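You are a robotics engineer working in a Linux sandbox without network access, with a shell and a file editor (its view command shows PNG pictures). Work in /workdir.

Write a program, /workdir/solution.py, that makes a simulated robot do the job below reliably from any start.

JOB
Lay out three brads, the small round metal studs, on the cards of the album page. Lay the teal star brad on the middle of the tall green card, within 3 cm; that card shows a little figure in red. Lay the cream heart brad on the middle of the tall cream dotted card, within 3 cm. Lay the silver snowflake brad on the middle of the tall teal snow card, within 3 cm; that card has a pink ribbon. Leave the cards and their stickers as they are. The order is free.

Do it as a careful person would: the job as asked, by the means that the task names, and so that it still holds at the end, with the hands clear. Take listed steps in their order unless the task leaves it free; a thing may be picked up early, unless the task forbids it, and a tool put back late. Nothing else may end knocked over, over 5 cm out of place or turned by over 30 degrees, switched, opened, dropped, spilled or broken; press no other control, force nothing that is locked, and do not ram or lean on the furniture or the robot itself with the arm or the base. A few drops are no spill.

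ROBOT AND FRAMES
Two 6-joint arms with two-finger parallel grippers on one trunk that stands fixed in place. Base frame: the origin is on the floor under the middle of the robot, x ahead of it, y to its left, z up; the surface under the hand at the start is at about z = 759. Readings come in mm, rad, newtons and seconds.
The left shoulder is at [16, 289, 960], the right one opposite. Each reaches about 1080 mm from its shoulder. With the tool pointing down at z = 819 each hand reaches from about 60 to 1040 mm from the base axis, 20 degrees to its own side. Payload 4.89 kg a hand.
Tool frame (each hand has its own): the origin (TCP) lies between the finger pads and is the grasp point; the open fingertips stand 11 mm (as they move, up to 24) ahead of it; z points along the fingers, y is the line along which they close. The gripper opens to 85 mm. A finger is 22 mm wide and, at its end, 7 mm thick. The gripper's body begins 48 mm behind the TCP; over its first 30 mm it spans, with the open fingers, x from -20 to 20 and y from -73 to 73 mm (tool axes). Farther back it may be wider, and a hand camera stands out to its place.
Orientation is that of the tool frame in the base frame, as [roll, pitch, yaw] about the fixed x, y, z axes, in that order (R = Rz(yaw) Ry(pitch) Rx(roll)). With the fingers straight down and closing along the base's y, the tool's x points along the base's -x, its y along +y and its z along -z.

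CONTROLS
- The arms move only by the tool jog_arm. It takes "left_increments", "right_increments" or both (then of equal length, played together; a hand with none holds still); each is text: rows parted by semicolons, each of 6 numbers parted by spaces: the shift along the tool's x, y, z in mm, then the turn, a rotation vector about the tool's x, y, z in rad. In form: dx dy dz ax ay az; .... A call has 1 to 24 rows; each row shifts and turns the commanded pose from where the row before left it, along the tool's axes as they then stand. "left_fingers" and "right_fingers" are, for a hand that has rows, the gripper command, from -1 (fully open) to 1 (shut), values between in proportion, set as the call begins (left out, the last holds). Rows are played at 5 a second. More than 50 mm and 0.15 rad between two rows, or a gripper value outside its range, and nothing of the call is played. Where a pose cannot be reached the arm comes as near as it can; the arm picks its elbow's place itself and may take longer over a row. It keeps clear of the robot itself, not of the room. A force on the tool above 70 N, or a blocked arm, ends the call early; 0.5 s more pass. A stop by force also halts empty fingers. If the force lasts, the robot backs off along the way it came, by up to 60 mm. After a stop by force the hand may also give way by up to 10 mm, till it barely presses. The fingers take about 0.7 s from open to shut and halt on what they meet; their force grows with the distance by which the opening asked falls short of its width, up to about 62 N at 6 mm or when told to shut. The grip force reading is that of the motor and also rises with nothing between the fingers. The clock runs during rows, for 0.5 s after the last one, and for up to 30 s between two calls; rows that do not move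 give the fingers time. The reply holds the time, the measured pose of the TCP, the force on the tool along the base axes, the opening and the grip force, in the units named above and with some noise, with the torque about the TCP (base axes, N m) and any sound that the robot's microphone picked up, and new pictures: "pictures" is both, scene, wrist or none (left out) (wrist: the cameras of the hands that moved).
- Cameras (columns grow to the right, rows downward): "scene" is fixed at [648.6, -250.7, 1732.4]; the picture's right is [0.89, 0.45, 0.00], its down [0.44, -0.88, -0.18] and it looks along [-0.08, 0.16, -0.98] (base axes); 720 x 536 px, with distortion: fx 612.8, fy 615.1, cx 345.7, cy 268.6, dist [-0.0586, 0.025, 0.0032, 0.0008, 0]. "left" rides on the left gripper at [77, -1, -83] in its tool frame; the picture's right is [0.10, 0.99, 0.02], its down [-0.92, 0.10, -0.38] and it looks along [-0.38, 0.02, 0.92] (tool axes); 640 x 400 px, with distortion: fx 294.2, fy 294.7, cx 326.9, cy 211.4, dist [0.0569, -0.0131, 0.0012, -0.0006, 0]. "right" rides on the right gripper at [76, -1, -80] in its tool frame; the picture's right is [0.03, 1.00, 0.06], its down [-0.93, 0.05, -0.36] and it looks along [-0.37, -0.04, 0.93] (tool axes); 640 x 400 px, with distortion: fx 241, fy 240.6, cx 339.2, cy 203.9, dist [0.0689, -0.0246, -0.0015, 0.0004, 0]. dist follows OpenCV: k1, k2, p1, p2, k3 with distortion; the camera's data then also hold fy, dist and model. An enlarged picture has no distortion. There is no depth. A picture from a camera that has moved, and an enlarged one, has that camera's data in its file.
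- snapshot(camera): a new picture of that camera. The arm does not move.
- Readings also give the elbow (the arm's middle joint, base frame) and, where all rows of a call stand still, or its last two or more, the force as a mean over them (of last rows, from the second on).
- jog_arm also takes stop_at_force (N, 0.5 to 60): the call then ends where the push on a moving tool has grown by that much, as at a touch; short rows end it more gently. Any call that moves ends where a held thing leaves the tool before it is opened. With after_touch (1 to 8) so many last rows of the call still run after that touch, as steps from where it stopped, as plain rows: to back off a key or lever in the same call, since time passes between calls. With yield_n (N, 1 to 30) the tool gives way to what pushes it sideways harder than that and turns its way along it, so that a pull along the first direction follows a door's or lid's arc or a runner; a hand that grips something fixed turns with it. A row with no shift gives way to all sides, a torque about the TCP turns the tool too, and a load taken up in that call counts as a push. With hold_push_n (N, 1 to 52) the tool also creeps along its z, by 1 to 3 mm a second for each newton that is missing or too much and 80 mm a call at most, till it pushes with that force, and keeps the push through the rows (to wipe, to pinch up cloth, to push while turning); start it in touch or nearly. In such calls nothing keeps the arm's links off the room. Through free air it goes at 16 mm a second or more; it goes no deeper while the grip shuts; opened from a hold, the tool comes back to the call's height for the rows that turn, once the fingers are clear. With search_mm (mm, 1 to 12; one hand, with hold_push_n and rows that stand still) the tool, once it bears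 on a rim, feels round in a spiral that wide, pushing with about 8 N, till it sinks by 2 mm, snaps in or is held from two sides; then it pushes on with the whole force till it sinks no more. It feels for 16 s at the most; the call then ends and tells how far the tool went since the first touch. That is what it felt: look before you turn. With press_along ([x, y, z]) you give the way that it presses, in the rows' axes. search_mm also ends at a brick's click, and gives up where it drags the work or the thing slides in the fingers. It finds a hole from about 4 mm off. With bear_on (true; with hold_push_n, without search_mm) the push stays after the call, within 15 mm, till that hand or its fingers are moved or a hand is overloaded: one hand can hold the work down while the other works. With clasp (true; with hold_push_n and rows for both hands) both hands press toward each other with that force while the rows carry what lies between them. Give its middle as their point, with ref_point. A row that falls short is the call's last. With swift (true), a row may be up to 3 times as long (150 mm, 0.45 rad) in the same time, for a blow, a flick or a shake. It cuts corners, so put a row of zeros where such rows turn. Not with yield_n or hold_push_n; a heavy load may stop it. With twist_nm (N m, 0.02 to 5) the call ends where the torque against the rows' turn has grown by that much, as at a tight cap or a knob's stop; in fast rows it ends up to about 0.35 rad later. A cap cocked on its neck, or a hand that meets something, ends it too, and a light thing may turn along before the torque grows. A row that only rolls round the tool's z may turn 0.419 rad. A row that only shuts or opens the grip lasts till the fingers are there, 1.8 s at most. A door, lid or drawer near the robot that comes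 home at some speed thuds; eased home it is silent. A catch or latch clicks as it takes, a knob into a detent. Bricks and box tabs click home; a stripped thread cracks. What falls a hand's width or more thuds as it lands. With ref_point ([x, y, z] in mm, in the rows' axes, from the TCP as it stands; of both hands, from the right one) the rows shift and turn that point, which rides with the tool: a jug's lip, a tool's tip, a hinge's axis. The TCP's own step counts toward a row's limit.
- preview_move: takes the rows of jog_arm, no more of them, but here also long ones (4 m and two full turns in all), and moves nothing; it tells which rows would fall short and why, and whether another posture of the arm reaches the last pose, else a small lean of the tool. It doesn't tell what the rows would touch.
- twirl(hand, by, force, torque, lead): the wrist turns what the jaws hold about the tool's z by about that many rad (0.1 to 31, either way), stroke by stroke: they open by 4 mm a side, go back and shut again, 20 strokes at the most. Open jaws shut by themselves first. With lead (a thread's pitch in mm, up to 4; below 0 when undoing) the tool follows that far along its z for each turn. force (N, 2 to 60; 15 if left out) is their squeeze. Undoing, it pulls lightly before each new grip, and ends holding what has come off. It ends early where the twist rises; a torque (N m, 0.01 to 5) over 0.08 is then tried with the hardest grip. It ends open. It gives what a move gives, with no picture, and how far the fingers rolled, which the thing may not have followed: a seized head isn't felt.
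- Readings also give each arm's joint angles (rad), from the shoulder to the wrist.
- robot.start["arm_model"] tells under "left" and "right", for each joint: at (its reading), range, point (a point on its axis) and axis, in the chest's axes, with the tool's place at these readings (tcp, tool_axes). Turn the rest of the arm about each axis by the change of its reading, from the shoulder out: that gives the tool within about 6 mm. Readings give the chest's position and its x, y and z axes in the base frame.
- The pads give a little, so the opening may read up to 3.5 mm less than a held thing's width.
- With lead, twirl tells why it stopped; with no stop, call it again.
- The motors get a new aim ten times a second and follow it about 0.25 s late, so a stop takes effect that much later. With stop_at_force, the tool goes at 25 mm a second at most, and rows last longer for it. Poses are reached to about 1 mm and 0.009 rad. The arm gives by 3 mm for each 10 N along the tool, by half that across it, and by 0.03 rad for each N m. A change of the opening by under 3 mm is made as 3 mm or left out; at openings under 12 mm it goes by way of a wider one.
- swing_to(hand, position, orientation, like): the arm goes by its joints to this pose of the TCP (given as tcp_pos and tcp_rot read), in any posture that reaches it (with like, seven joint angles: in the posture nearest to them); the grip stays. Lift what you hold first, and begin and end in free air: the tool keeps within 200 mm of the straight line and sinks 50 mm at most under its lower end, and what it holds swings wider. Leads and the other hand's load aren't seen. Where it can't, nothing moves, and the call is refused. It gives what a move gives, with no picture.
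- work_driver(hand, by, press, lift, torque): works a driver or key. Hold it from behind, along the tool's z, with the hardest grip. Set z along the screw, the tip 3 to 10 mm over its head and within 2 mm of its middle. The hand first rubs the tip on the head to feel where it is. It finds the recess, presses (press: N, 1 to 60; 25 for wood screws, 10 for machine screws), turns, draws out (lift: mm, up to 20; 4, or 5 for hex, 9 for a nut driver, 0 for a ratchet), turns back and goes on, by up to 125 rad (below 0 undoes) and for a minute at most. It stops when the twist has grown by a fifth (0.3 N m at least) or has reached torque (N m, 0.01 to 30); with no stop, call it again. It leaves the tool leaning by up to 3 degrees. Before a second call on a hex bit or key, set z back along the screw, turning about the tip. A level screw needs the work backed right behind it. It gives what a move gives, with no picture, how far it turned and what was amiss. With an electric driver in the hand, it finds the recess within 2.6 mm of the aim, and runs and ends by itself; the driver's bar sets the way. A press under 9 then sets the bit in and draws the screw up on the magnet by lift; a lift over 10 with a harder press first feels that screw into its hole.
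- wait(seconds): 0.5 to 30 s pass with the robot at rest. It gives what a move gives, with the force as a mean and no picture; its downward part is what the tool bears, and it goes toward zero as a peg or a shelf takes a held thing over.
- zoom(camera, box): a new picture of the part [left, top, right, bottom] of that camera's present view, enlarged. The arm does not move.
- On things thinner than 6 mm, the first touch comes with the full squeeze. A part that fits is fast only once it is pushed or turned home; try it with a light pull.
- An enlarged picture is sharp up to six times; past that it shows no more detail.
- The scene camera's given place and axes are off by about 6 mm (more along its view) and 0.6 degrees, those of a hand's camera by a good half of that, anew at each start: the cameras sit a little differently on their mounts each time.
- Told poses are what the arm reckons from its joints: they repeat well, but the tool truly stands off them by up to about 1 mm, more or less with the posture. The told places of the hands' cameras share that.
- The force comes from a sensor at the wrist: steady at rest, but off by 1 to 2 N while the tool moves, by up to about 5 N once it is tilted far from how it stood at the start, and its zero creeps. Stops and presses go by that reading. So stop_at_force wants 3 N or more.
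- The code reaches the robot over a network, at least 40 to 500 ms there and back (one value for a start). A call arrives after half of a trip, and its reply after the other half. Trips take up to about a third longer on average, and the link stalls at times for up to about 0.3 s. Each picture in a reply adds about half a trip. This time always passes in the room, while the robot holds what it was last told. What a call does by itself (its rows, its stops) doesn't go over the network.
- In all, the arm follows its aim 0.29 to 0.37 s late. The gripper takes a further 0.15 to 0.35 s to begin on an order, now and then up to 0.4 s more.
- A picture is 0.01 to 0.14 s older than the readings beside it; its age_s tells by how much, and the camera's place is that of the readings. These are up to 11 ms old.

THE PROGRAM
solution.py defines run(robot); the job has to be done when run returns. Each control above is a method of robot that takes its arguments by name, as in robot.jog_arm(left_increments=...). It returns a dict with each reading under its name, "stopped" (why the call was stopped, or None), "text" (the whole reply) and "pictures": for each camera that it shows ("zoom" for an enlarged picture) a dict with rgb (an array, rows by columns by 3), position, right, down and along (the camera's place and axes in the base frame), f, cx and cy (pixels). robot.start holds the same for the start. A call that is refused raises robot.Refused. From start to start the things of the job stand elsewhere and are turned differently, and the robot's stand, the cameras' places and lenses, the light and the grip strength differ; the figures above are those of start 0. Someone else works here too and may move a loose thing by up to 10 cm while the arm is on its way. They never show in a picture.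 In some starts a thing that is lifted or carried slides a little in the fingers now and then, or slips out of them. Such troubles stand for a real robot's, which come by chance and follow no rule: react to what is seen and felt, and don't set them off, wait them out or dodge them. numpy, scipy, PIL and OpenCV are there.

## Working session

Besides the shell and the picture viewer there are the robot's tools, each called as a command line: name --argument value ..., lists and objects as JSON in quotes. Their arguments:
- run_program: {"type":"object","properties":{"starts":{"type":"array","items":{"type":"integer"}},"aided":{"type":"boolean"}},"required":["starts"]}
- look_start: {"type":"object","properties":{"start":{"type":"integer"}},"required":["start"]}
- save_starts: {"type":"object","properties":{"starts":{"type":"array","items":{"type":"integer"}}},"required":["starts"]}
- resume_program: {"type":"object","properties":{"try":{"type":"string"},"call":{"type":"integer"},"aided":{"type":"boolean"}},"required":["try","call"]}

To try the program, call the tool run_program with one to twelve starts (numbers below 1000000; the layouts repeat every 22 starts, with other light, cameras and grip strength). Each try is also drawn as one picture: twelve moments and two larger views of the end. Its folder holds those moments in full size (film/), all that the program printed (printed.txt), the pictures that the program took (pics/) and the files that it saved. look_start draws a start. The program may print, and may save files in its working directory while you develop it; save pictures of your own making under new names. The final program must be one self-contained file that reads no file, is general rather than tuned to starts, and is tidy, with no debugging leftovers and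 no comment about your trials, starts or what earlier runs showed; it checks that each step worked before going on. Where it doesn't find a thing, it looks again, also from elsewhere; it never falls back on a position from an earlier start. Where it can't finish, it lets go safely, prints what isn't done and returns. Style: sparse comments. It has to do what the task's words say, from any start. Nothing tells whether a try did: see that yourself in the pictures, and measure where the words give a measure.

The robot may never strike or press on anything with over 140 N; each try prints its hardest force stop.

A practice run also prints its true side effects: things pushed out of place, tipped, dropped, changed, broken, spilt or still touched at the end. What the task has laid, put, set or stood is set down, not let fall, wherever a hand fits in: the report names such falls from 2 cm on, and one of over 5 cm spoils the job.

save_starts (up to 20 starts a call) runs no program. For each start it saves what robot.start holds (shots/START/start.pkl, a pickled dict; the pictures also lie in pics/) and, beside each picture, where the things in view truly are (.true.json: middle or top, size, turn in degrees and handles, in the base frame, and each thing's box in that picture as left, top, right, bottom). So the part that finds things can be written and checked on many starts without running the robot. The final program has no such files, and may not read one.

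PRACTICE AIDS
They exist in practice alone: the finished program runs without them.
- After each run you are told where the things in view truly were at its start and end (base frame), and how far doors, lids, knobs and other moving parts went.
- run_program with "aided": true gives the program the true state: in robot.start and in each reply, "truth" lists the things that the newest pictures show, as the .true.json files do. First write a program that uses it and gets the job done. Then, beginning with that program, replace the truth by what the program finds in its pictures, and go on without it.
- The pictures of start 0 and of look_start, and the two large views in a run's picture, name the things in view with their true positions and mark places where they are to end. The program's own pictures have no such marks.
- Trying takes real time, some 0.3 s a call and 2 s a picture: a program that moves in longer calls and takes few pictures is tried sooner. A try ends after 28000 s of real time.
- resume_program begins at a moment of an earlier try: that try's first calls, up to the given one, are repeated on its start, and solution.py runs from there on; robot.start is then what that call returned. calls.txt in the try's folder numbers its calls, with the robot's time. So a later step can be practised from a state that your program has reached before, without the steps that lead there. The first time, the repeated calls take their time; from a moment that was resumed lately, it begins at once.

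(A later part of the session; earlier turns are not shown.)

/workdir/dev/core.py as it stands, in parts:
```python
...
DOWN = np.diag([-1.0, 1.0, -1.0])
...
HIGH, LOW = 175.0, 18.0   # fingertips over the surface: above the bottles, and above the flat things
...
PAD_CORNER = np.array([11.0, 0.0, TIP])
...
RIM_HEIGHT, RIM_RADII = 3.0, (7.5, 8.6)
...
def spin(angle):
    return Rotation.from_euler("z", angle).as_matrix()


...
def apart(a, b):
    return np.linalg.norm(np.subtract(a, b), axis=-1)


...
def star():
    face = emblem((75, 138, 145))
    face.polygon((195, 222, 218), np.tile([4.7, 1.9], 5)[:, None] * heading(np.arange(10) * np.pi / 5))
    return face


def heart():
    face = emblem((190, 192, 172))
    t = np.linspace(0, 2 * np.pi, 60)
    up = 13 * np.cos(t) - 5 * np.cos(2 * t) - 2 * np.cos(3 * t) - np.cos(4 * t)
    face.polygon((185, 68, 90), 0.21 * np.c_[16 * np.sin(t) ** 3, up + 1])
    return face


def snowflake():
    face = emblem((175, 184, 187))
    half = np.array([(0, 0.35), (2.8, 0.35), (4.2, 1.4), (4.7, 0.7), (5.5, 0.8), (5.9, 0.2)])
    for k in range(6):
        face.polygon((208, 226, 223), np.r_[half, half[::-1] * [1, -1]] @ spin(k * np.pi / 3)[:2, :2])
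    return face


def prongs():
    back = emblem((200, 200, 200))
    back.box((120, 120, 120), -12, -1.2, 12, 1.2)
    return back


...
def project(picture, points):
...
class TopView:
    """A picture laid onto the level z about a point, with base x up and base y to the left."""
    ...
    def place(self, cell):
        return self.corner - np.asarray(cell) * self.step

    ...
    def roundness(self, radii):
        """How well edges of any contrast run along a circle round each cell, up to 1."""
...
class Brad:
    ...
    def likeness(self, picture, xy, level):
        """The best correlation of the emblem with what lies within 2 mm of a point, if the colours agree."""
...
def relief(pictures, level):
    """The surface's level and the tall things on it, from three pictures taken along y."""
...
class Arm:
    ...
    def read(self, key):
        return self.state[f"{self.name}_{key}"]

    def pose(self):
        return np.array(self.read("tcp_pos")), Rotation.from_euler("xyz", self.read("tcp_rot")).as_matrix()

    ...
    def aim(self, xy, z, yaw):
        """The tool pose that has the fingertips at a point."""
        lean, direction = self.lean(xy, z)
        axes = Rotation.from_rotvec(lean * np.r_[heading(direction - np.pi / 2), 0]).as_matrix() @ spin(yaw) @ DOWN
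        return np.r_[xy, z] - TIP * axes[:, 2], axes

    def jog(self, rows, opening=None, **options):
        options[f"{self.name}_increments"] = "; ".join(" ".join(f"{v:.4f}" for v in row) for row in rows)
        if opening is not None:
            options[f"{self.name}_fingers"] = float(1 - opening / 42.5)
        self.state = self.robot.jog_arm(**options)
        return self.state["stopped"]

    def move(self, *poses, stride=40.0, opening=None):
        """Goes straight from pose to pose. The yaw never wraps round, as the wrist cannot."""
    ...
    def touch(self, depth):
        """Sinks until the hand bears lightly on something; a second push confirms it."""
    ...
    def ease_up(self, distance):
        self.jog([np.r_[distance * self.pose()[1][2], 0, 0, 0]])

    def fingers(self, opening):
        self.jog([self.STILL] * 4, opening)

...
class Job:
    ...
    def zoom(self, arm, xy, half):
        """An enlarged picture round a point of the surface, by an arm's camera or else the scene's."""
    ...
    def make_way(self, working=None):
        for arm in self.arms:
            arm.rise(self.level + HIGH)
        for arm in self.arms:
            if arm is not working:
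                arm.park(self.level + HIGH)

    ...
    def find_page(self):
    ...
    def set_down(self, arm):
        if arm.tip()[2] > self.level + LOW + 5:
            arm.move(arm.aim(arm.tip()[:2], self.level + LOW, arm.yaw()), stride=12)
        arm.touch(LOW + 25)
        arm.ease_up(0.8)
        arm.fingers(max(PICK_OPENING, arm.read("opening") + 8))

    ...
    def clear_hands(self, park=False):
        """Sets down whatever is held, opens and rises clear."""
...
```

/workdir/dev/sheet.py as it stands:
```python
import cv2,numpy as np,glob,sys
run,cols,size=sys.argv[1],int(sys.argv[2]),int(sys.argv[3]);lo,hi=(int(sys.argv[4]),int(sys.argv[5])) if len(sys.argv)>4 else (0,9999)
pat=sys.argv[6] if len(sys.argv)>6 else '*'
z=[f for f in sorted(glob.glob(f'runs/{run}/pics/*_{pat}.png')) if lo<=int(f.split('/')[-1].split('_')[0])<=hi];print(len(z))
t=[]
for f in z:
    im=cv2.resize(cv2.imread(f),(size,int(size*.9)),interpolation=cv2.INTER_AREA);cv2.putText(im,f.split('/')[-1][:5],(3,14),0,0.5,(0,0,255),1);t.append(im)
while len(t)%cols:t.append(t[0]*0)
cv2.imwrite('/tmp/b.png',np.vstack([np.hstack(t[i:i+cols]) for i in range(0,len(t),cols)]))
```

View /tmp/b.png

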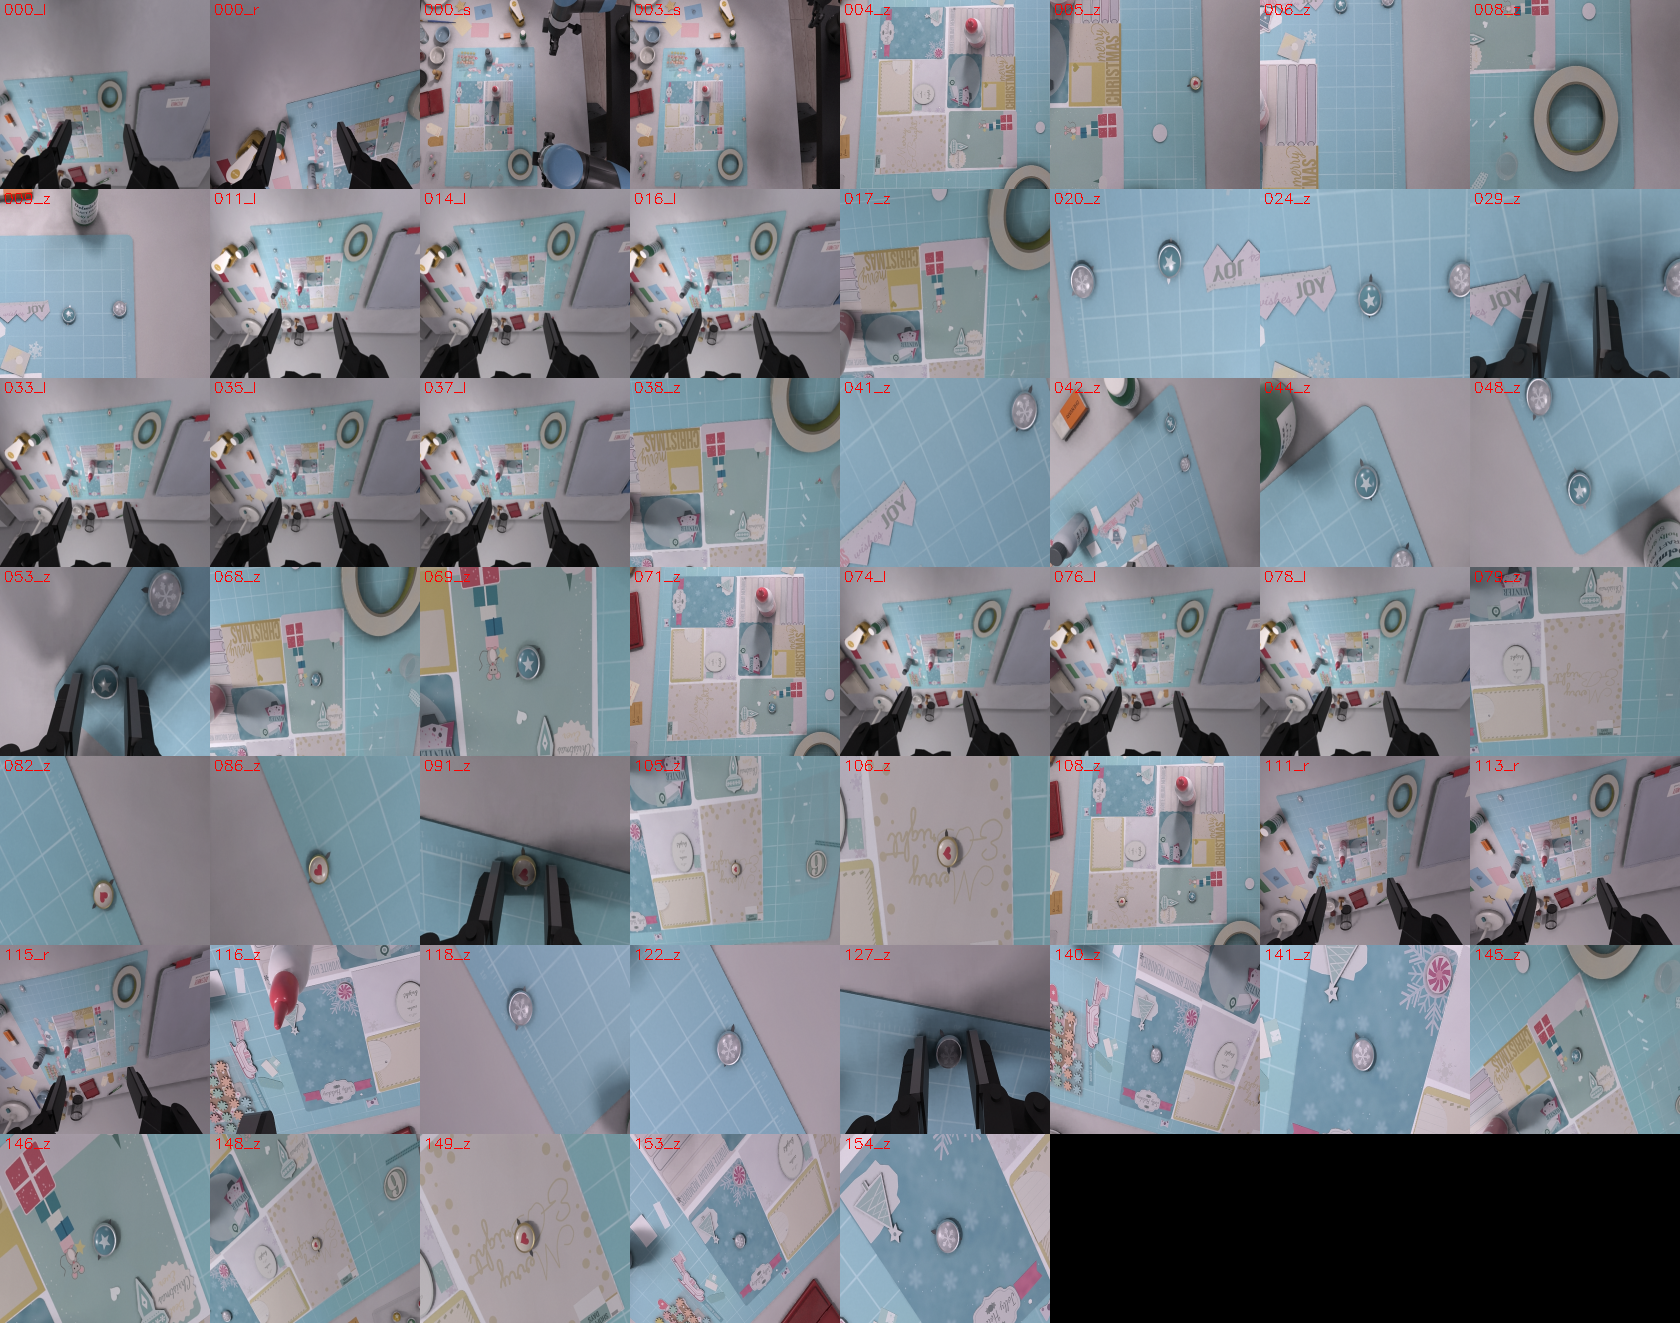

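```bash
cd /workdir && cat runs/027_start109/pics/111_right.json; cat > dev/ld.py <<'E'
import json,cv2,numpy as np
def load(f):
    d=json.load(open(f[:-4]+'.json'))
    p={k:(np.array(v,float) if isinstance(v,list) else v) for k,v in d.items()}
    p['rgb']=cv2.imread(f)[...,::-1].copy();return p
E
```

```text
{"position": [500.3, 12.5, 1193.6], "right": [0.0403, 0.9956, 0.0841], "down": [0.8162, -0.0813, 0.572], "along": [0.5763, 0.0456, -0.8159], "f": 280.8, "cx": 300.8, "cy": 199.9, "fy": 281.1, "dist": [0.0583, -0.0045, -0.0021, 0.0003, 0], "model": "radial", "age_s": 0.079}
```

```bash
cd /workdir && cat > /tmp/r.py <<'E'
import sys;sys.path.insert(0,'/workdir/dev')
from core import *
from ld import load
P='runs/027_start109/pics/'
ims=[]
for ns,c in (((74,76,78),'left'),((111,113,115),'right')):
    pics=[load(P+f'{n:03d}_{c}.png') for n in ns]
    l,t=relief(pics,771)
    near=apart(t[:,:2],[653,-310])<40
    print(c,l,len(t),near.sum(),t[near,2].max() if near.any() else 0)
    v=TopView(pics[1],[750,0],771,(300,560),1.5);im=np.uint8(v.rgb*v.seen[...,None])[...,::-1].copy()
    for p in t:
        r,cc=(v.corner-p[:2])/v.step;cv2.circle(im,(int(cc),int(r)),1,(0,0,255),-1)
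    ims.append(im)
cv2.imwrite('/tmp/a.png',np.vstack(ims))
E
python /tmp/r.py
```

```text
left 771.0 3339 1079 85.60747988047677
right 763.2383232956457 2484 0 0
```

View /tmp/a.png

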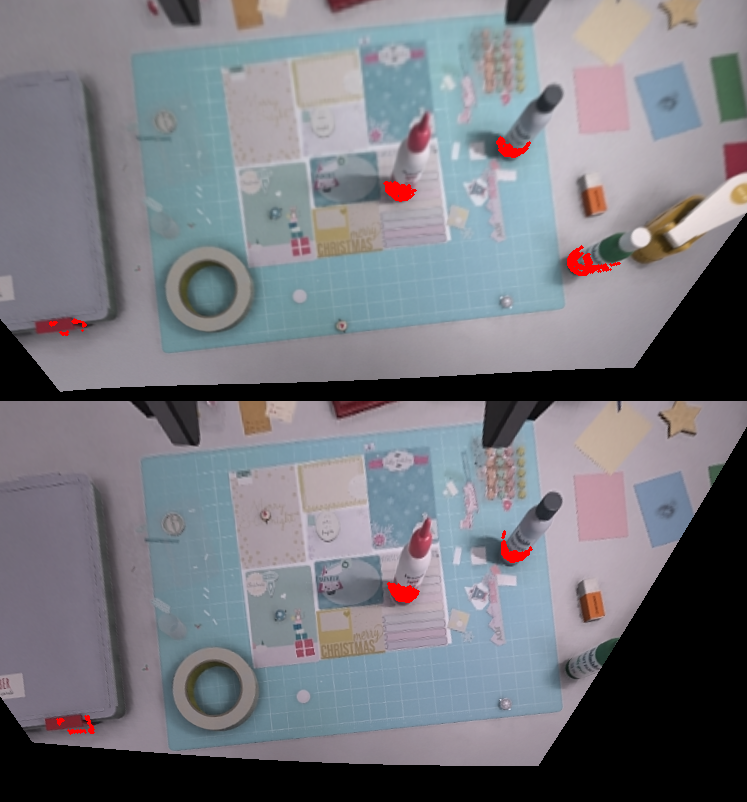

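```bash
cd /workdir && ls runs/027_start107/pics/*_zoom.png | wc -l; python dev/sheet.py 027_start107 10 170 110 400 zoom
```

```text
247
74
```

View /tmp/b.png

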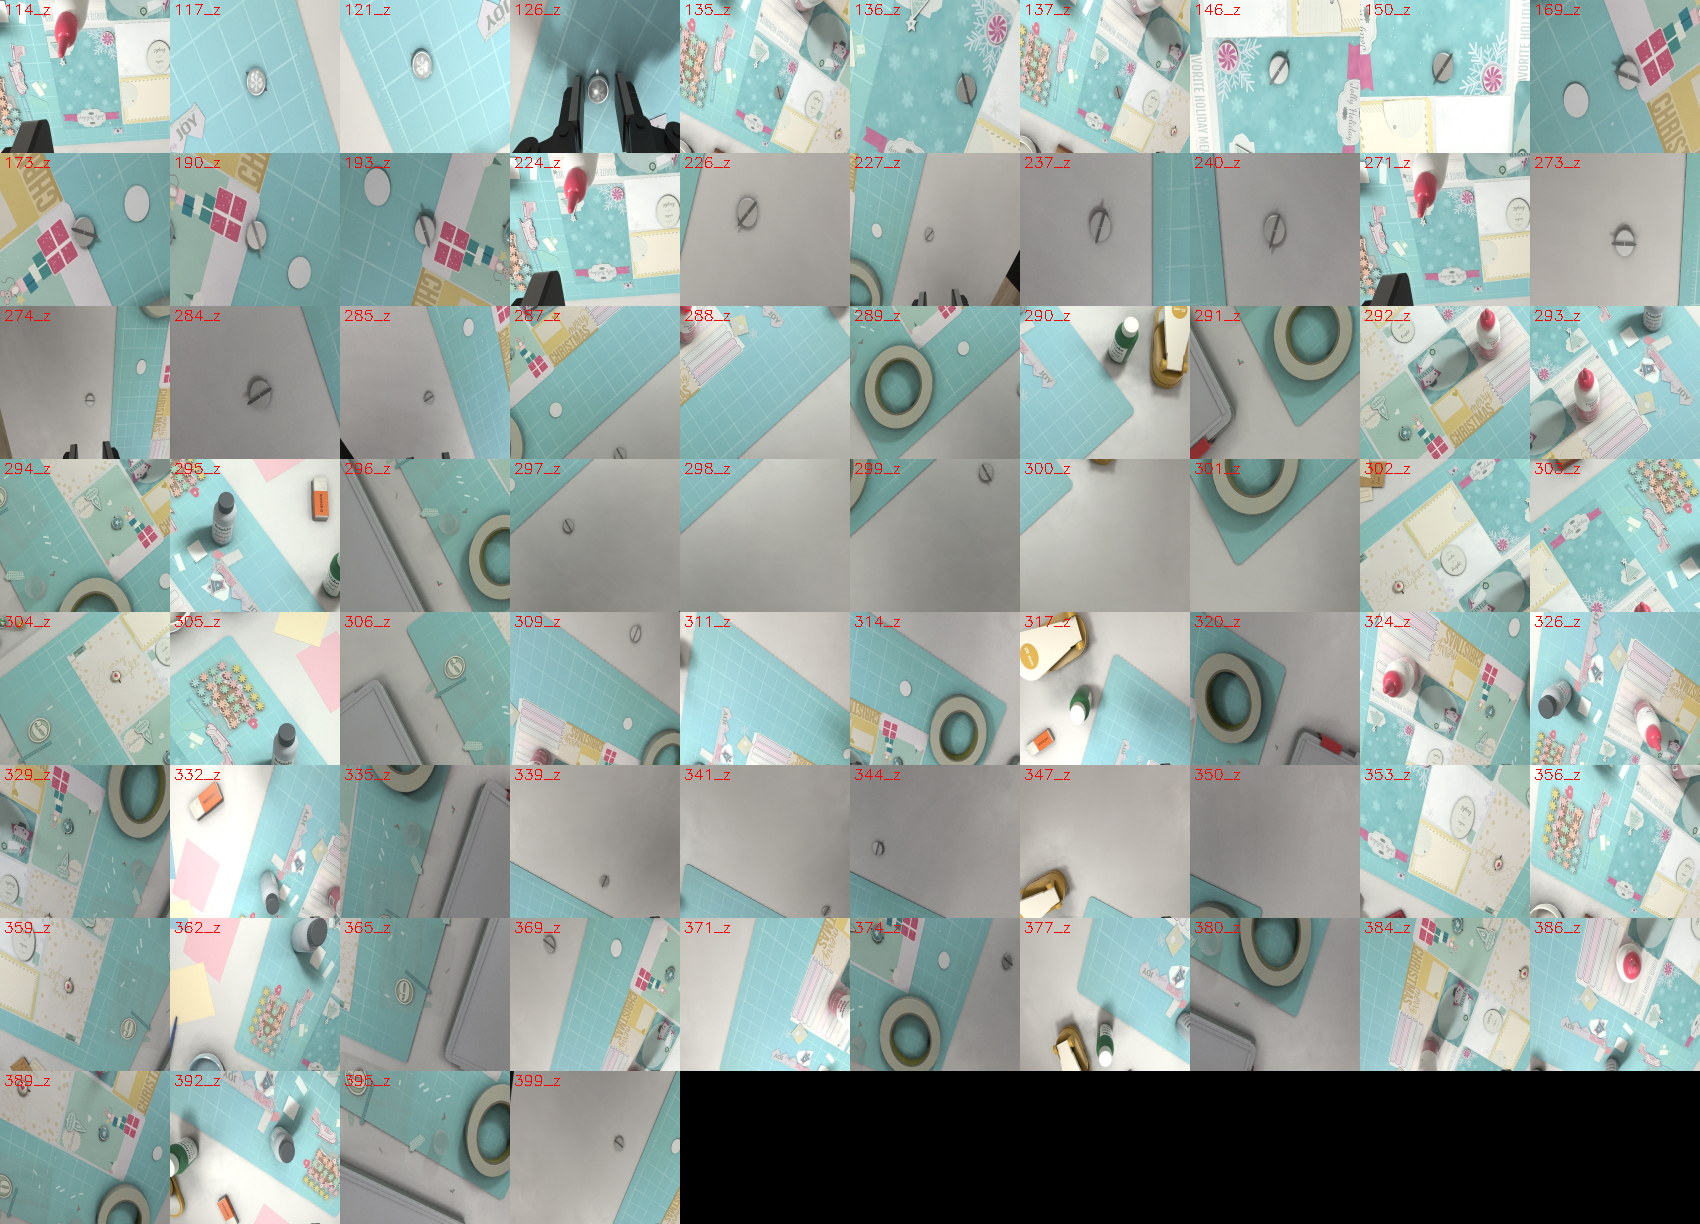

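```bash
cd /workdir && cat > /tmp/r.py <<'E'
import sys,glob;sys.path.insert(0,'/workdir/dev')
from core import *
from ld import load
B=[Brad("star", star(), 5, 1),Brad("heart", heart(), 1, 1),Brad("snow", snowflake(), 6, 1),Brad("back", prongs(), 2)]
tiles=[]
for f in sorted(glob.glob('runs/027_start107/pics/*_zoom.png')):
    n=int(f.split('/')[-1][:3])
    if n<225: continue
    p=load(f);xy=np.array([487,25.]);lv=754
    px=project(p,np.r_[xy,lv]);h,w=p['rgb'].shape[:2]
    if not(0.2*w<px[0]<0.8*w and 0.2*h<px[1]<0.8*h): continue
    v=TopView(p,xy,lv+3,50,0.4);r=v.roundness(RIM_RADII);c=np.unravel_index(r.argmax(),r.shape);pl=v.place(c)
    s=[b.likeness(p,pl,lv) for b in B]
    im=np.uint8(TopView(p,pl,lv+3,24,0.3).rgb)[...,::-1].copy()
    cv2.putText(im,f'{n} r{r.max():.2f}',(2,12),0,0.45,(0,0,255),1);cv2.putText(im,f'b{s[3]:.2f} s{s[2]:.2f}',(2,156),0,0.45,(0,0,255),1);tiles.append(im)
print(len(tiles))
while len(tiles)%9: tiles.append(tiles[0]*0)
cv2.imwrite('/tmp/a.png',np.vstack([np.hstack(tiles[i:i+9]) for i in range(0,len(tiles),9)]))
E
python /tmp/r.py; cat dev/x8.py
```

```text
31


def run(robot):
    j=Job(robot)
    def T(tag,b):
        j.make_way();robot.snapshot(camera='scene');t=_R['truth'][b.name]
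        print(tag,b.name.split()[1],t['centre'],t['tilt'],robot.n);return t
    j.find_page();b=j.brads[int(j.page[0])%3];fd=j.face_down
    for k in range(4):
        try:
            j.prepare(b);j.face_down=b;j.turn_over(b)
        except Trouble as t: print('(setup',str(t)[:60]);j.clear_hands()
        j.face_down=fd;t=T('(flipped',b)
        if t['tilt']>90:break
    try:
        a=j.arms[0];xy=np.array(t['centre'][:2]);yaw=(np.radians(t['yaw'])+np.pi/2)%np.pi-np.pi/2
        j.hover(a,xy);a.move(a.aim(xy,j.level+18,yaw),opening=27);a.touch(40);a.fingers(12);a.ease_up(18)
        g=np.array(_R['truth']['green mouse card']['centre'][:2])+(-40,-110)
        a.move(*j.route(a,g,j.level+18,1.0));j.set_down(a)
    except Trouble as e: print('(setup',str(e)[:60])
    j.clear_hands();t=T('(put',b)
    j=Job.__new__(Job) if 0 else j
    j.places={};j.do()
    for b in j.brads: T('RESULT',b)
```

View /tmp/a.png

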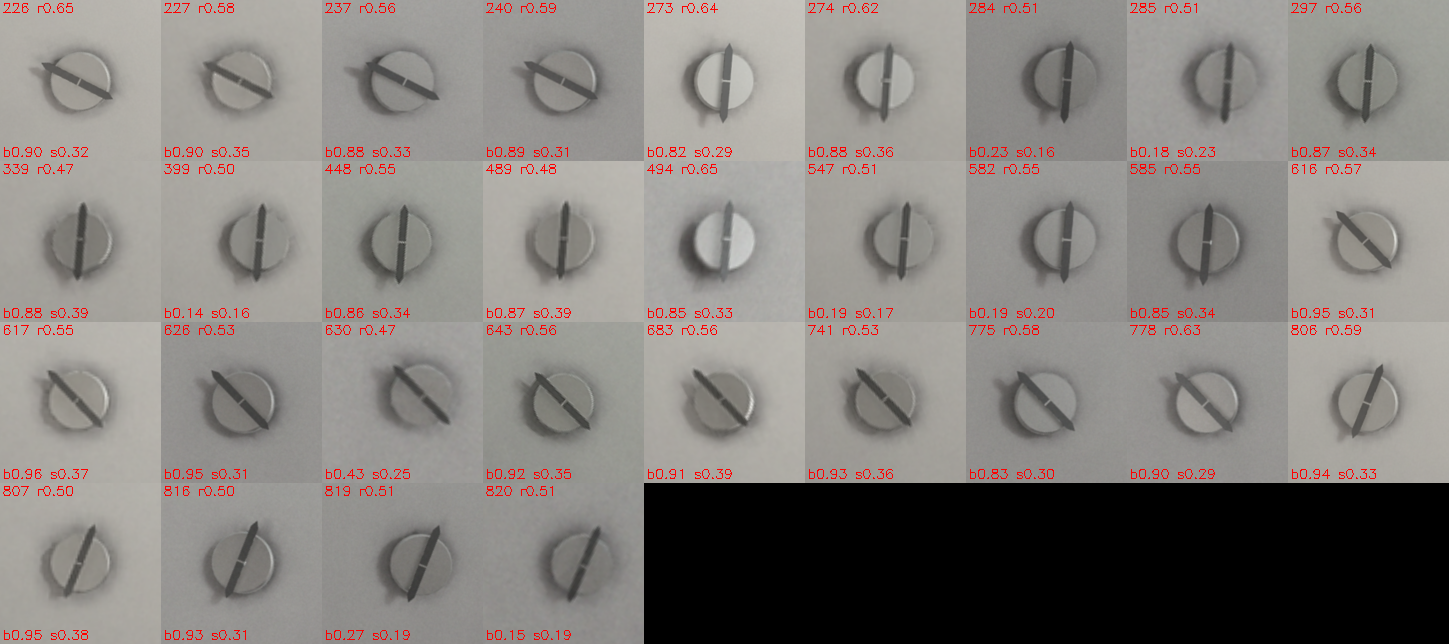

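```bash
cd /workdir && cat > dev/x10.py <<'E'


def run(robot):
    j=Job(robot);j.find_page();b=j.brads[int(j.page[0])%3];a=j.arms[int(j.page[1])%2]
    def T():
        for k in range(3):
            r=robot.zoom(camera=a.name,box=[200,130,460,400]) if k==0 else robot.snapshot(camera=[0,a.name,'scene'][k])
            t=[t for t in r['truth'] if t['name']==b.name]
            if t: return t[0]
        return dict(_R['truth'][b.name],tilt=-1)
    j.make_way();robot.snapshot(camera='scene');t=_R['truth'][b.name];j.level=t['centre'][2]-3;j.doubt=0
    xy,yaw=j.page+[-350,50*a.side],a.side*np.pi/2
    print(b.name,a.name)
    def tilted(tilt,height,dy=0):
        axes=Rotation.from_euler("x",-a.side*tilt).as_matrix()@spin(yaw)@DOWN
        return np.r_[xy+[0,dy],j.level+height]-axes@PAD_CORNER,axes
    n=0
    for k in range(26):
        down=t['tilt']>90;var='ABE'[n%3] if down else 'B';n+=down
        try:
            p=np.array(t['centre'][:2]);y=(np.radians(t['yaw'])+np.pi/2)%np.pi-np.pi/2
            a.move(a.aim(p,j.level+HIGH,y),a.aim(p,j.level+12,y),opening=27);a.touch(30);a.ease_up(1.1);a.fingers(12)
            a.move(a.aim(p,j.level+18,y),a.aim(xy,j.level+18,yaw),stride=20);j.set_down(a)
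            a.move(tilted(0,10),tilted(-0.85,10));a.touch(25);t0=T();a.fingers(12);t1=T();op=a.read('opening')
            last=1.25 if var=='E' else 1.1
            a.move(tilted(-0.85,24),tilted(1.1,24),stride=8)
            if var=='E': a.move(tilted(1.1,45),tilted(last,45))
            a.touch(40);t2=T();c=a.pose()[0]+a.pose()[1]@(PAD_CORNER*[-1,1,1])
            dy=0
            if var=='B':
                a.ease_up(2.5);dy=150*a.side
                a.jog([np.r_[a.pose()[1].T@[0,dy/5,0],0,0,0]]*5,45)
            else: a.fingers(45)
            a.move(tilted(last,65,dy),tilted(0,HIGH,dy/2));t=T()
            print('DOWN' if down else '  up',var,op,[int(q['tilt']) for q in (t0,t1,t2,t)],'h',t2['centre'][2]-t['centre'][2],'c',round(c[2]-t['centre'][2]+3),'d',(np.subtract(t['centre'],t2['centre'])[:2]*[1,a.side]).astype(int))
        except Trouble as e:
            print('(',str(e)[:50]);j.clear_hands();t=T()
E
cat dev/core.py dev/x10.py dev/tail.py > solution.py
```

```text
(no output)
```

run_program --starts '[1,3,5]' --aided true

```text
start 1: the program ran to its end; ended at 1224 s after 643 calls; force stops 0; side effects: none; picture: runs/028_start1/film.png
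truly, at the start (base frame, mm): teal star brad middle [583.0, -78.0, 756.0], turned 69.0 degrees; green mouse card middle [729.0, 142.0, 754.0], turned -89.0 degrees; cream heart brad middle [561.0, 81.0, 756.0], turned 92.0 degrees; cream dotted card middle [885.0, 153.0, 754.0], turned -89.0 degrees; silver snowflake brad middle [574.0, -166.0, 756.0], turned -33.0 degrees; teal snow card middle [896.0, -55.0, 754.0], turned -89.0 degrees; white paint cap middle [644.0, -294.0, 833.0], turned -89.0 degrees; circle punch lever middle [614.0, -392.0, 811.0], turned to -15.0 degrees (shut -15.0, open 1.0); green paint bottle middle [644.0, -294.0, 794.0], turned -89.0 degrees; masking tape roll middle [622.0, 249.0, 763.0], turned -89.0 degrees; circle punch ram middle [614.0, -393.0, 789.0], slid to -13.6 (shut -14.0, open 2.0); small frosted pot middle [720.0, 304.0, 766.0], turned -89.0 degrees; yellow circle punch middle [615.0, -391.0, 778.0], turned -45.0 degrees; tiny holly cutout middle [725.0, 273.0, 754.0], turned -89.0 degrees; tiny holly cutout middle [726.0, 361.0, 752.0], turned -89.0 degrees; gingham paper scrap middle [761.0, 328.0, 754.0], turned -89.0 degrees
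truly, at the end (base frame, mm): teal star brad middle [583.0, -78.0, 756.0], turned 69.0 degrees; green mouse card middle [729.0, 142.0, 754.0], turned -89.0 degrees; cream heart brad middle [465.0, -16.0, 754.0], turned -76.0 degrees; cream dotted card middle [885.0, 153.0, 754.0], turned -89.0 degrees; silver snowflake brad middle [574.0, -166.0, 756.0], turned -33.0 degrees; teal snow card middle [896.0, -55.0, 754.0], turned -89.0 degrees; white foam dot middle [603.0, 120.0, 754.0], turned -89.0 degrees; red tip cap middle [747.0, -45.0, 876.0], turned -89.0 degrees; gold christmas card middle [697.0, 39.0, 754.0], turned -89.0 degrees; frosted snowflake middle [675.0, -139.0, 754.0], turned -89.0 degrees; white glue bottle middle [747.0, -45.0, 817.0], turned -89.0 degrees; yellow square cutout middle [700.0, -127.0, 754.0], turned -89.0 degrees; white list card middle [739.0, -57.0, 754.0], turned -89.0 degrees; white paint cap middle [644.0, -294.0, 833.0], turned -89.0 degrees; zigzag border cutout middle [711.0, -183.0, 754.0], turned -89.0 degrees; masking tape roll middle [622.0, 249.0, 763.0], turned -89.0 degrees
truly, parts that move: circle punch lever turns from -15 (shut) to 1 (open) degrees: -15 at the start, -15 to -15 on the way, -15 at the end; circle punch ram slides from -14 (shut) to 2 (open) mm: -13.6 at the start, -13.6 to -13.6 on the way, -13.6 at the end; inner red case latch turns from 0 (shut) to 80 (open) degrees: -0 at the start, -0 to -0 on the way, -0 at the end; cream heart brad long prong turns from 0 (shut) to 90 (open) degrees: 90 at the start, 90 to 90.5 on the way, 90.5 at the end; teal star brad long prong turns from 0 (shut) to 90 (open) degrees: 90 at the start, 90 to 90 on the way, 90 at the end; cream heart brad short prong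 turns from 0 (shut) to 90 (open) degrees: 90 at the start, 90 to 90.4 on the way, 90.4 at the end
cream heart brad right
  up B 16.1 [0, 0, 111, 180] h 18.0 c 1 d [ 1 26]
DOWN A 16.1 [180, 179, 69, 0] h 17.0 c 1 d [-3 11]
  up B 16.1 [0, 0, 112, 0] h 17.0 c 1 d [-12  34]
  up B 16.1 [0, 0, 112, 0] h 16.0 c 1 d [-14  39]
  up B 16.1 [0, 0, 112, 180] h 15.0 c 1 d [ 0 13]
DOWN B 16.1 [180, 180, 68, 0] h 17.0 c 1 d [ 1 28]
  up B 16.1 [0, 0, 112, 180] h 17.0 c 1 d [-1 17]
DOWN E 16.1 [180, 180, 60, 0] h 23.0 c 6 d [-2  9]
  up B 16.1 [0, 0, 112, 0] h 16.0 c 1 d [14 47]
  up B 16.1 [0, 0, 112, 180] h 16.0 c 1 d [ 0 40]
DOWN A 16.1 [180, 180, 68, 0] h 17.0 c 1 d [-4 12]
  up B 16.1 [0, 0, 111, 0] h 16.0 c 1 d [11 44]
  up B 16.1 [0, 0, 111, 0] h 16.0 c 1 d [14 56]
  up B 16.1 [0, 0, 112, 180] h 15.0 c 1 d [ 1 30]
DOWN B 16.1 [180, 180, 68, 0] h 15.0 c 1 d [ 2 27]
  up B 16.1 [0, 0, 112, 0] h 16.0 c 1 d [-12  32]
  up B 16.1 [0, 0, 112, 0] h 16.0 c 1 d [13 41]
  up B 16.1 [0, 0, 112, 180] h 16.0 c 1 d [ 0 26]
DOWN E 16.1 [180, 180, 60, 0] h 23.0 c 6 d [ 0 10]
  up B 16.1 [0, 0, 112, 180] h 17.0 c 1 d [-1 19]
DOWN A 16.1 [180, 180, 69, 180] h 16.0 c 1 d [-10 -11]
DOWN B 16.1 [180, 178, 68, 0] h 16.0 c 1 d [-4 21]
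  up B 16.1 [0, 0, 112, 180] h 17.0 c 1 d [-1 28]
DOWN E 16.1 [180, 180, 60, 0] h 24.0 c 7 d [ 0 13]
  up B 16.1 [0, 1, 112, 180] h 17.0 c 1 d [ 2 29]
DOWN A 16.1 [180, 179, 68, 0] h 17.0 c 1 d [ 1 13]

start 3: the program ran to its end; ended at 1393 s after 640 calls; force stops 0; side effects: none; picture: runs/028_start3/film.png
truly, at the start (base frame, mm): teal star brad middle [569.0, -39.0, 766.0], turned -130.0 degrees; green mouse card middle [677.0, 116.0, 763.0], turned -89.0 degrees; cream heart brad middle [586.0, -177.0, 766.0], turned 123.0 degrees; cream dotted card middle [833.0, 126.0, 763.0], turned -89.0 degrees; silver snowflake brad middle [501.0, -37.0, 766.0], turned 136.0 degrees; teal snow card middle [843.0, -82.0, 763.0], turned -89.0 degrees; white paint cap middle [598.0, -354.0, 843.0], turned -98.0 degrees; small frosted pot middle [669.0, 278.0, 776.0], turned -89.0 degrees; masking tape roll middle [570.0, 223.0, 772.0], turned -89.0 degrees; red tip cap middle [694.0, -71.0, 886.0], turned -89.0 degrees; dark grey cap middle [739.0, -241.0, 845.0], turned -89.0 degrees; tiny holly cutout middle [674.0, 247.0, 763.0], turned -89.0 degrees; green paint bottle middle [598.0, -354.0, 803.0], turned -98.0 degrees; frosted snowflake middle [621.0, -165.0, 763.0], turned -89.0 degrees; zigzag border cutout middle [657.0, -209.0, 764.0], turned -89.0 degrees; gingham paper scrap middle [711.0, 301.0, 763.0], turned -89.0 degrees
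truly, at the end (base frame, mm): teal star brad middle [386.0, -74.0, 764.0], turned -50.0 degrees; green mouse card middle [677.0, 116.0, 763.0], turned -89.0 degrees; cream heart brad middle [586.0, -177.0, 766.0], turned 123.0 degrees; cream dotted card middle [833.0, 126.0, 763.0], turned -89.0 degrees; silver snowflake brad middle [501.0, -37.0, 766.0], turned 136.0 degrees; teal snow card middle [843.0, -82.0, 763.0], turned -89.0 degrees; cream heart brad long prong middle [583.0, -172.0, 763.0], turned to 90.0 degrees (shut 0.0, open 90.0); frosted snowflake middle [621.0, -165.0, 763.0], turned -89.0 degrees; red tip cap middle [694.0, -71.0, 886.0], turned -89.0 degrees; yellow square cutout middle [646.0, -153.0, 764.0], turned -89.0 degrees; white foam dot middle [551.0, 95.0, 764.0], turned -89.0 degrees; white glue bottle middle [694.0, -71.0, 827.0], turned -89.0 degrees; white paint cap middle [598.0, -354.0, 843.0], turned -98.0 degrees; zigzag border cutout middle [657.0, -209.0, 764.0], turned -89.0 degrees; gold christmas card middle [644.0, 13.0, 764.0], turned -89.0 degrees; white list card middle [685.0, -84.0, 763.0], turned -89.0 degrees
truly, parts that move: circle punch lever turns from -15 (shut) to 1 (open) degrees: -15 at the start, -15 to -15 on the way, -15 at the end; inner red case latch turns from 0 (shut) to 80 (open) degrees: -0 at the start, -0 to -0 on the way, -0 at the end; teal star brad long prong turns from 0 (shut) to 90 (open) degrees: 90.2 at the start, 90.2 to 91.7 on the way, 91.7 at the end; silver snowflake brad long prong turns from 0 (shut) to 90 (open) degrees: 90 at the start, 90 to 90 on the way, 90 at the end; cream heart brad long prong turns from 0 (shut) to 90 (open) degrees: 90 at the start, 90 to 90 on the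 way, 90 at the end; teal star brad short prong turns from 0 (shut) to 90 (open) degrees: 90.1 at the start, 90.1 to 90.5 on the way, 90.5 at the end
teal star brad right
  up B 17.7 [0, 0, 112, 0] h 16.0 c 0 d [-17  33]
  up B 17.7 [0, 1, 112, 180] h 16.0 c 1 d [-1 63]
DOWN A 17.7 [180, 180, 69, 0] h 16.0 c 0 d [ 2 21]
  up B 11.5 [0, 0, 0, 0] h 0.0 c 0 d [-1 51]
  up B 17.7 [0, 0, 112, 180] h 17.0 c 1 d [-2 50]
DOWN B 17.7 [180, 179, 68, 0] h 16.0 c 0 d [ 4 58]
  up B 17.7 [0, 0, 112, 180] h 17.0 c 1 d [ 4 40]
DOWN E 17.7 [180, 180, 60, 0] h 23.0 c 5 d [ 0 11]
  up B 16.7 [0, 0, 111, 180] h 15.0 c 1 d [ 0 28]
DOWN A 17.7 [180, 179, 69, 180] h 16.0 c 1 d [ -2 -17]
DOWN B 17.7 [180, 180, 69, 0] h 16.0 c 0 d [ 7 91]
  up B 17.7 [0, 0, 111, 0] h 16.0 c 0 d [-16  47]
  up B 17.7 [0, 0, 112, 180] h 16.0 c 1 d [ 0 33]
DOWN E 17.7 [180, 180, 60, 180] h 25.0 c 7 d [16 20]
DOWN A 17.7 [180, 180, 68, 0] h 16.0 c 0 d [ 2 14]
  up B 17.7 [0, 0, 112, 180] h 16.0 c 1 d [-1 31]
DOWN B 17.7 [180, 180, 69, 0] h 16.0 c 0 d [ 3 47]
  up B 17.7 [0, 0, 112, 180] h 16.0 c 1 d [-1 57]
DOWN E 17.7 [180, 180, 59, 0] h 23.0 c 6 d [ 0 17]
  up B 16.7 [0, 1, 111, 180] h 15.0 c 1 d [ 1 18]
DOWN A 17.7 [180, 180, 69, 0] h 17.0 c 0 d [-1 12]
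  up B 17.7 [0, 0, 111, 0] h 16.0 c 0 d [-18  68]
  up B 17.7 [0, 0, 112, 0] h 16.0 c 0 d [-18  63]
  up B 16.7 [0, 0, 112, 180] h 15.0 c 1 d [ 1 40]
DOWN B 17.7 [180, 180, 68, 0] h 16.0 c 0 d [10 60]
  up B 17.7 [0, 0, 112, 0] h 15.0 c 0 d [-20  47]

start 5: the program ran to its end; ended at 1182 s after 633 calls; force stops 0; side effects: teal star brad was let fall 4 cm into its place; picture: runs/028_start5/film.png
truly, at the start (base frame, mm): teal star brad middle [589.0, -79.0, 769.0], turned 78.0 degrees; green mouse card middle [703.0, 14.0, 767.0], turned -95.0 degrees; cream heart brad middle [534.0, -251.0, 769.0], turned -141.0 degrees; cream dotted card middle [860.0, 8.0, 767.0], turned -95.0 degrees; silver snowflake brad middle [563.0, -31.0, 769.0], turned 15.0 degrees; teal snow card middle [848.0, -200.0, 767.0], turned -95.0 degrees; white paint cap middle [606.0, -430.0, 846.0], turned -90.0 degrees; green paint bottle middle [606.0, -430.0, 806.0], turned -90.0 degrees; dark grey cap middle [729.0, -347.0, 848.0], turned -95.0 degrees; zigzag border cutout middle [651.0, -307.0, 767.0], turned -95.0 degrees; grey paint bottle middle [729.0, -347.0, 808.0], turned -95.0 degrees; frosted snowflake middle [619.0, -260.0, 766.0], turned -95.0 degrees; red tip cap middle [701.0, -173.0, 889.0], turned -95.0 degrees; white paper label middle [694.0, -334.0, 766.0], turned -95.0 degrees; large backing scrap middle [677.0, -284.0, 766.0], turned -95.0 degrees; blue bell cutout middle [682.0, -289.0, 767.0], turned -95.0 degrees
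truly, at the end (base frame, mm): teal star brad middle [430.0, -24.0, 767.0], turned -68.0 degrees; green mouse card middle [703.0, 14.0, 767.0], turned -95.0 degrees; cream heart brad middle [534.0, -251.0, 769.0], turned -141.0 degrees; cream dotted card middle [860.0, 8.0, 767.0], turned -95.0 degrees; silver snowflake brad middle [563.0, -31.0, 769.0], turned 15.0 degrees; teal snow card middle [848.0, -200.0, 767.0], turned -95.0 degrees; white foam dot middle [576.0, 6.0, 767.0], turned -95.0 degrees; masking tape roll middle [608.0, 132.0, 776.0], turned -95.0 degrees; gold christmas card middle [660.0, -84.0, 767.0], turned -95.0 degrees; red tip cap middle [701.0, -173.0, 889.0], turned -95.0 degrees; white glue bottle middle [701.0, -173.0, 830.0], turned -95.0 degrees; frosted snowflake middle [619.0, -260.0, 766.0], turned -95.0 degrees; white list card middle [691.0, -185.0, 767.0], turned -95.0 degrees; tiny paper heart middle [734.0, 7.0, 767.0], turned -95.0 degrees; white paint cap middle [606.0, -430.0, 846.0], turned -90.0 degrees; yellow square cutout middle [646.0, -250.0, 767.0], turned -95.0 degrees
truly, parts that move: inner red case latch turns from 0 (shut) to 80 (open) degrees: -0 at the start, -0 to -0 on the way, -0 at the end; circle punch lever turns from -15 (shut) to 1 (open) degrees: -15 at the start, -15 to -15 on the way, -15 at the end; teal star brad short prong turns from 0 (shut) to 90 (open) degrees: 90 at the start, 90 to 90.3 on the way, 90.3 at the end; teal star brad long prong turns from 0 (shut) to 90 (open) degrees: 90 at the start, 90 to 90.5 on the way, 90.5 at the end; silver snowflake brad short prong turns from 0 (shut) to 90 (open) degrees: 90 at the start, 90 to 90 on the way, 90 at the end
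teal star brad left
  up B 17.6 [0, 0, 112, 180] h 18.0 c 1 d [ 3 33]
DOWN A 11.5 [180, 180, 180, 180] h 0.0 c 1 d [0 0]
DOWN B 17.6 [180, 180, 68, 0] h 16.0 c 1 d [ 0 24]
  up B 17.6 [0, 0, 112, 180] h 17.0 c 1 d [ 3 34]
DOWN E 17.6 [180, 180, 60, 0] h 52.0 c 35 d [ 2 13]
  up B 17.6 [0, 1, 112, 180] h 16.0 c 1 d [-5 54]
DOWN A 17.6 [180, 180, 68, 0] h 17.0 c 1 d [ 2 12]
  up B 17.6 [0, 0, 111, 180] h 17.0 c 1 d [-2 46]
DOWN B 17.6 [180, 180, 69, 180] h 15.0 c 1 d [-22  -8]
DOWN E 17.6 [180, 180, 60, 0] h 50.0 c 33 d [-1 16]
  up B 17.6 [0, 0, 112, 180] h 17.0 c 1 d [ 1 43]
DOWN A 17.6 [180, 180, 69, 180] h 16.0 c 1 d [  2 -21]
DOWN B 17.6 [180, 180, 68, 0] h 16.0 c 1 d [ 0 31]
  up B 17.6 [0, 0, 111, 180] h 16.0 c 1 d [-1 59]
DOWN E 17.6 [180, 180, 60, 0] h 53.0 c 36 d [-1 18]
  up B 17.6 [0, 0, 112, 180] h 16.0 c 1 d [ 3 31]
DOWN A 17.6 [180, 180, 68, 0] h 17.0 c 1 d [ 0 14]
  up B 17.6 [0, 0, 112, 180] h 16.0 c 1 d [ 4 45]
DOWN B 17.6 [180, 180, 68, 180] h 15.0 c 1 d [21 37]
DOWN E 17.6 [180, 180, 60, 180] h 42.0 c 25 d [29 64]
DOWN A 17.6 [180, 180, 68, 0] h 16.0 c 1 d [-8 19]
  up B 17.3 [0, 0, 112, 180] h 15.0 c 1 d [-4  4]
DOWN B 17.6 [180, 180, 68, 180] h 17.0 c 1 d [-12  39]
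DOWN E 17.6 [180, 180, 60, 0] h 52.0 c 35 d [ 4 17]
  up B 17.6 [0, 0, 112, 180] h 17.0 c 1 d [ 1 43]
DOWN A 17.6 [180, 180, 68, 0] h 16.0 c 1 d [-7 16]
```

```bash
cd /workdir && cat > /tmp/r.py <<'E'
import sys,glob;sys.path.insert(0,'/workdir/dev')
from core import *
from ld import load
B=Brad("back", prongs(), 2)
for n in (284,285,399,547,582,630,819,820,226,339,489):
    p=load(f'runs/027_start107/pics/{n}_zoom.png');xy=np.array([487,25.]);lv=754
    v=TopView(p,xy,lv+3,50,0.4);r=v.roundness(RIM_RADII);top=v.place(np.unravel_index(r.argmax(),r.shape))
    m=(r>0.25)&(r==cv2.dilate(r,np.ones((7,7))))
    print(n,[f'r{c:.2f} b{B.likeness(p,pl,lv):.2f} d{apart(pl,top):.1f}' for pl,c in zip(v.xy[m],r[m])])
E
python /tmp/r.py; ls dev; ls -la runs/*/log.pkl | awk '{print $5/1e6,$9}' | tail -22 | tr '\n' ' '
```

```text
284 ['r0.26 b0.20 d10.5', 'r0.40 b0.82 d6.1', 'r0.51 b0.23 d0.0']
285 ['r0.27 b0.32 d11.3', 'r0.38 b0.88 d5.6', 'r0.51 b0.18 d0.0']
399 ['r0.50 b0.14 d0.0', 'r0.40 b0.87 d5.2', 'r0.31 b0.19 d10.1']
547 ['r0.41 b0.87 d5.7', 'r0.33 b0.20 d10.8', 'r0.51 b0.19 d0.0']
582 ['r0.55 b0.76 d6.1', 'r0.29 b0.15 d10.0', 'r0.55 b0.19 d0.0']
630 ['r0.34 b0.31 d11.3', 'r0.35 b0.93 d6.1', 'r0.47 b0.43 d0.0']
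819 ['r0.51 b0.27 d0.0', 'r0.44 b0.91 d5.7', 'r0.26 b0.30 d10.4']
820 ['r0.51 b0.15 d0.0', 'r0.34 b0.94 d5.2', 'r0.33 b0.93 d4.0']
226 ['r0.40 b0.22 d4.5', 'r0.65 b0.90 d0.0', 'r0.40 b0.38 d5.4']
339 ['r0.38 b0.39 d5.6', 'r0.47 b0.88 d0.0', 'r0.40 b0.28 d5.3']
489 ['r0.34 b0.51 d5.2', 'r0.48 b0.87 d0.0', 'r0.41 b0.28 d5.3']
base.py
common.py
core.py
core_v1.py
core_v2.py
core_v3.py
core_v4.py
core_v5.py
data.py
ed.py
ld.py
lg.py
m1.png
m2.png
mont.py
pg.py
q.py
sheet.py
show.py
st.py
t_back.py
t_back2.py
t_cand.py
t_cards.py
t_new.py
t_pat.py
t_rel.py
t_rim.py
t_rim2.py
t_thr.py
t_thr2.py
t_tint.py
tail.py
v1.py
vision.py
x1.py
x10.py
x2.py
x3.py
x4.py
x5.py
x6.py
x7.py
x8.py
x9.py
19.4315 runs/015_start6/log.pkl 3.30713 runs/016_start17/log.pkl 24.4073 runs/017_start10/log.pkl 15.6975 runs/017_start17/log.pkl 17.4079 runs/017_start19/log.pkl 15.9301 runs/017_start7/log.pkl 85.352 runs/018_start1/log.pkl 190.309 runs/018_start3/log.pkl 5e-06 runs/019_start1/log.pkl 5e-06 runs/020_start1/log.pkl 41.465 runs/021_start3/log.pkl 52.2739 runs/021_start8/log.pkl 281.686 runs/021_start9/log.pkl 45.8333 runs/022_start11/log.pkl 227.59 runs/022_start12/log.pkl 53.2173 runs/023_start12/log.pkl 63.3855 runs/023_start13/log.pkl 32.4681 runs/024_start12/log.pkl 32.7625 runs/024_start13/log.pkl 0.501918 runs/028_start1/log.pkl 0.587067 runs/028_start3/log.pkl 0.551392 runs/028_start5/log.pkl 
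```

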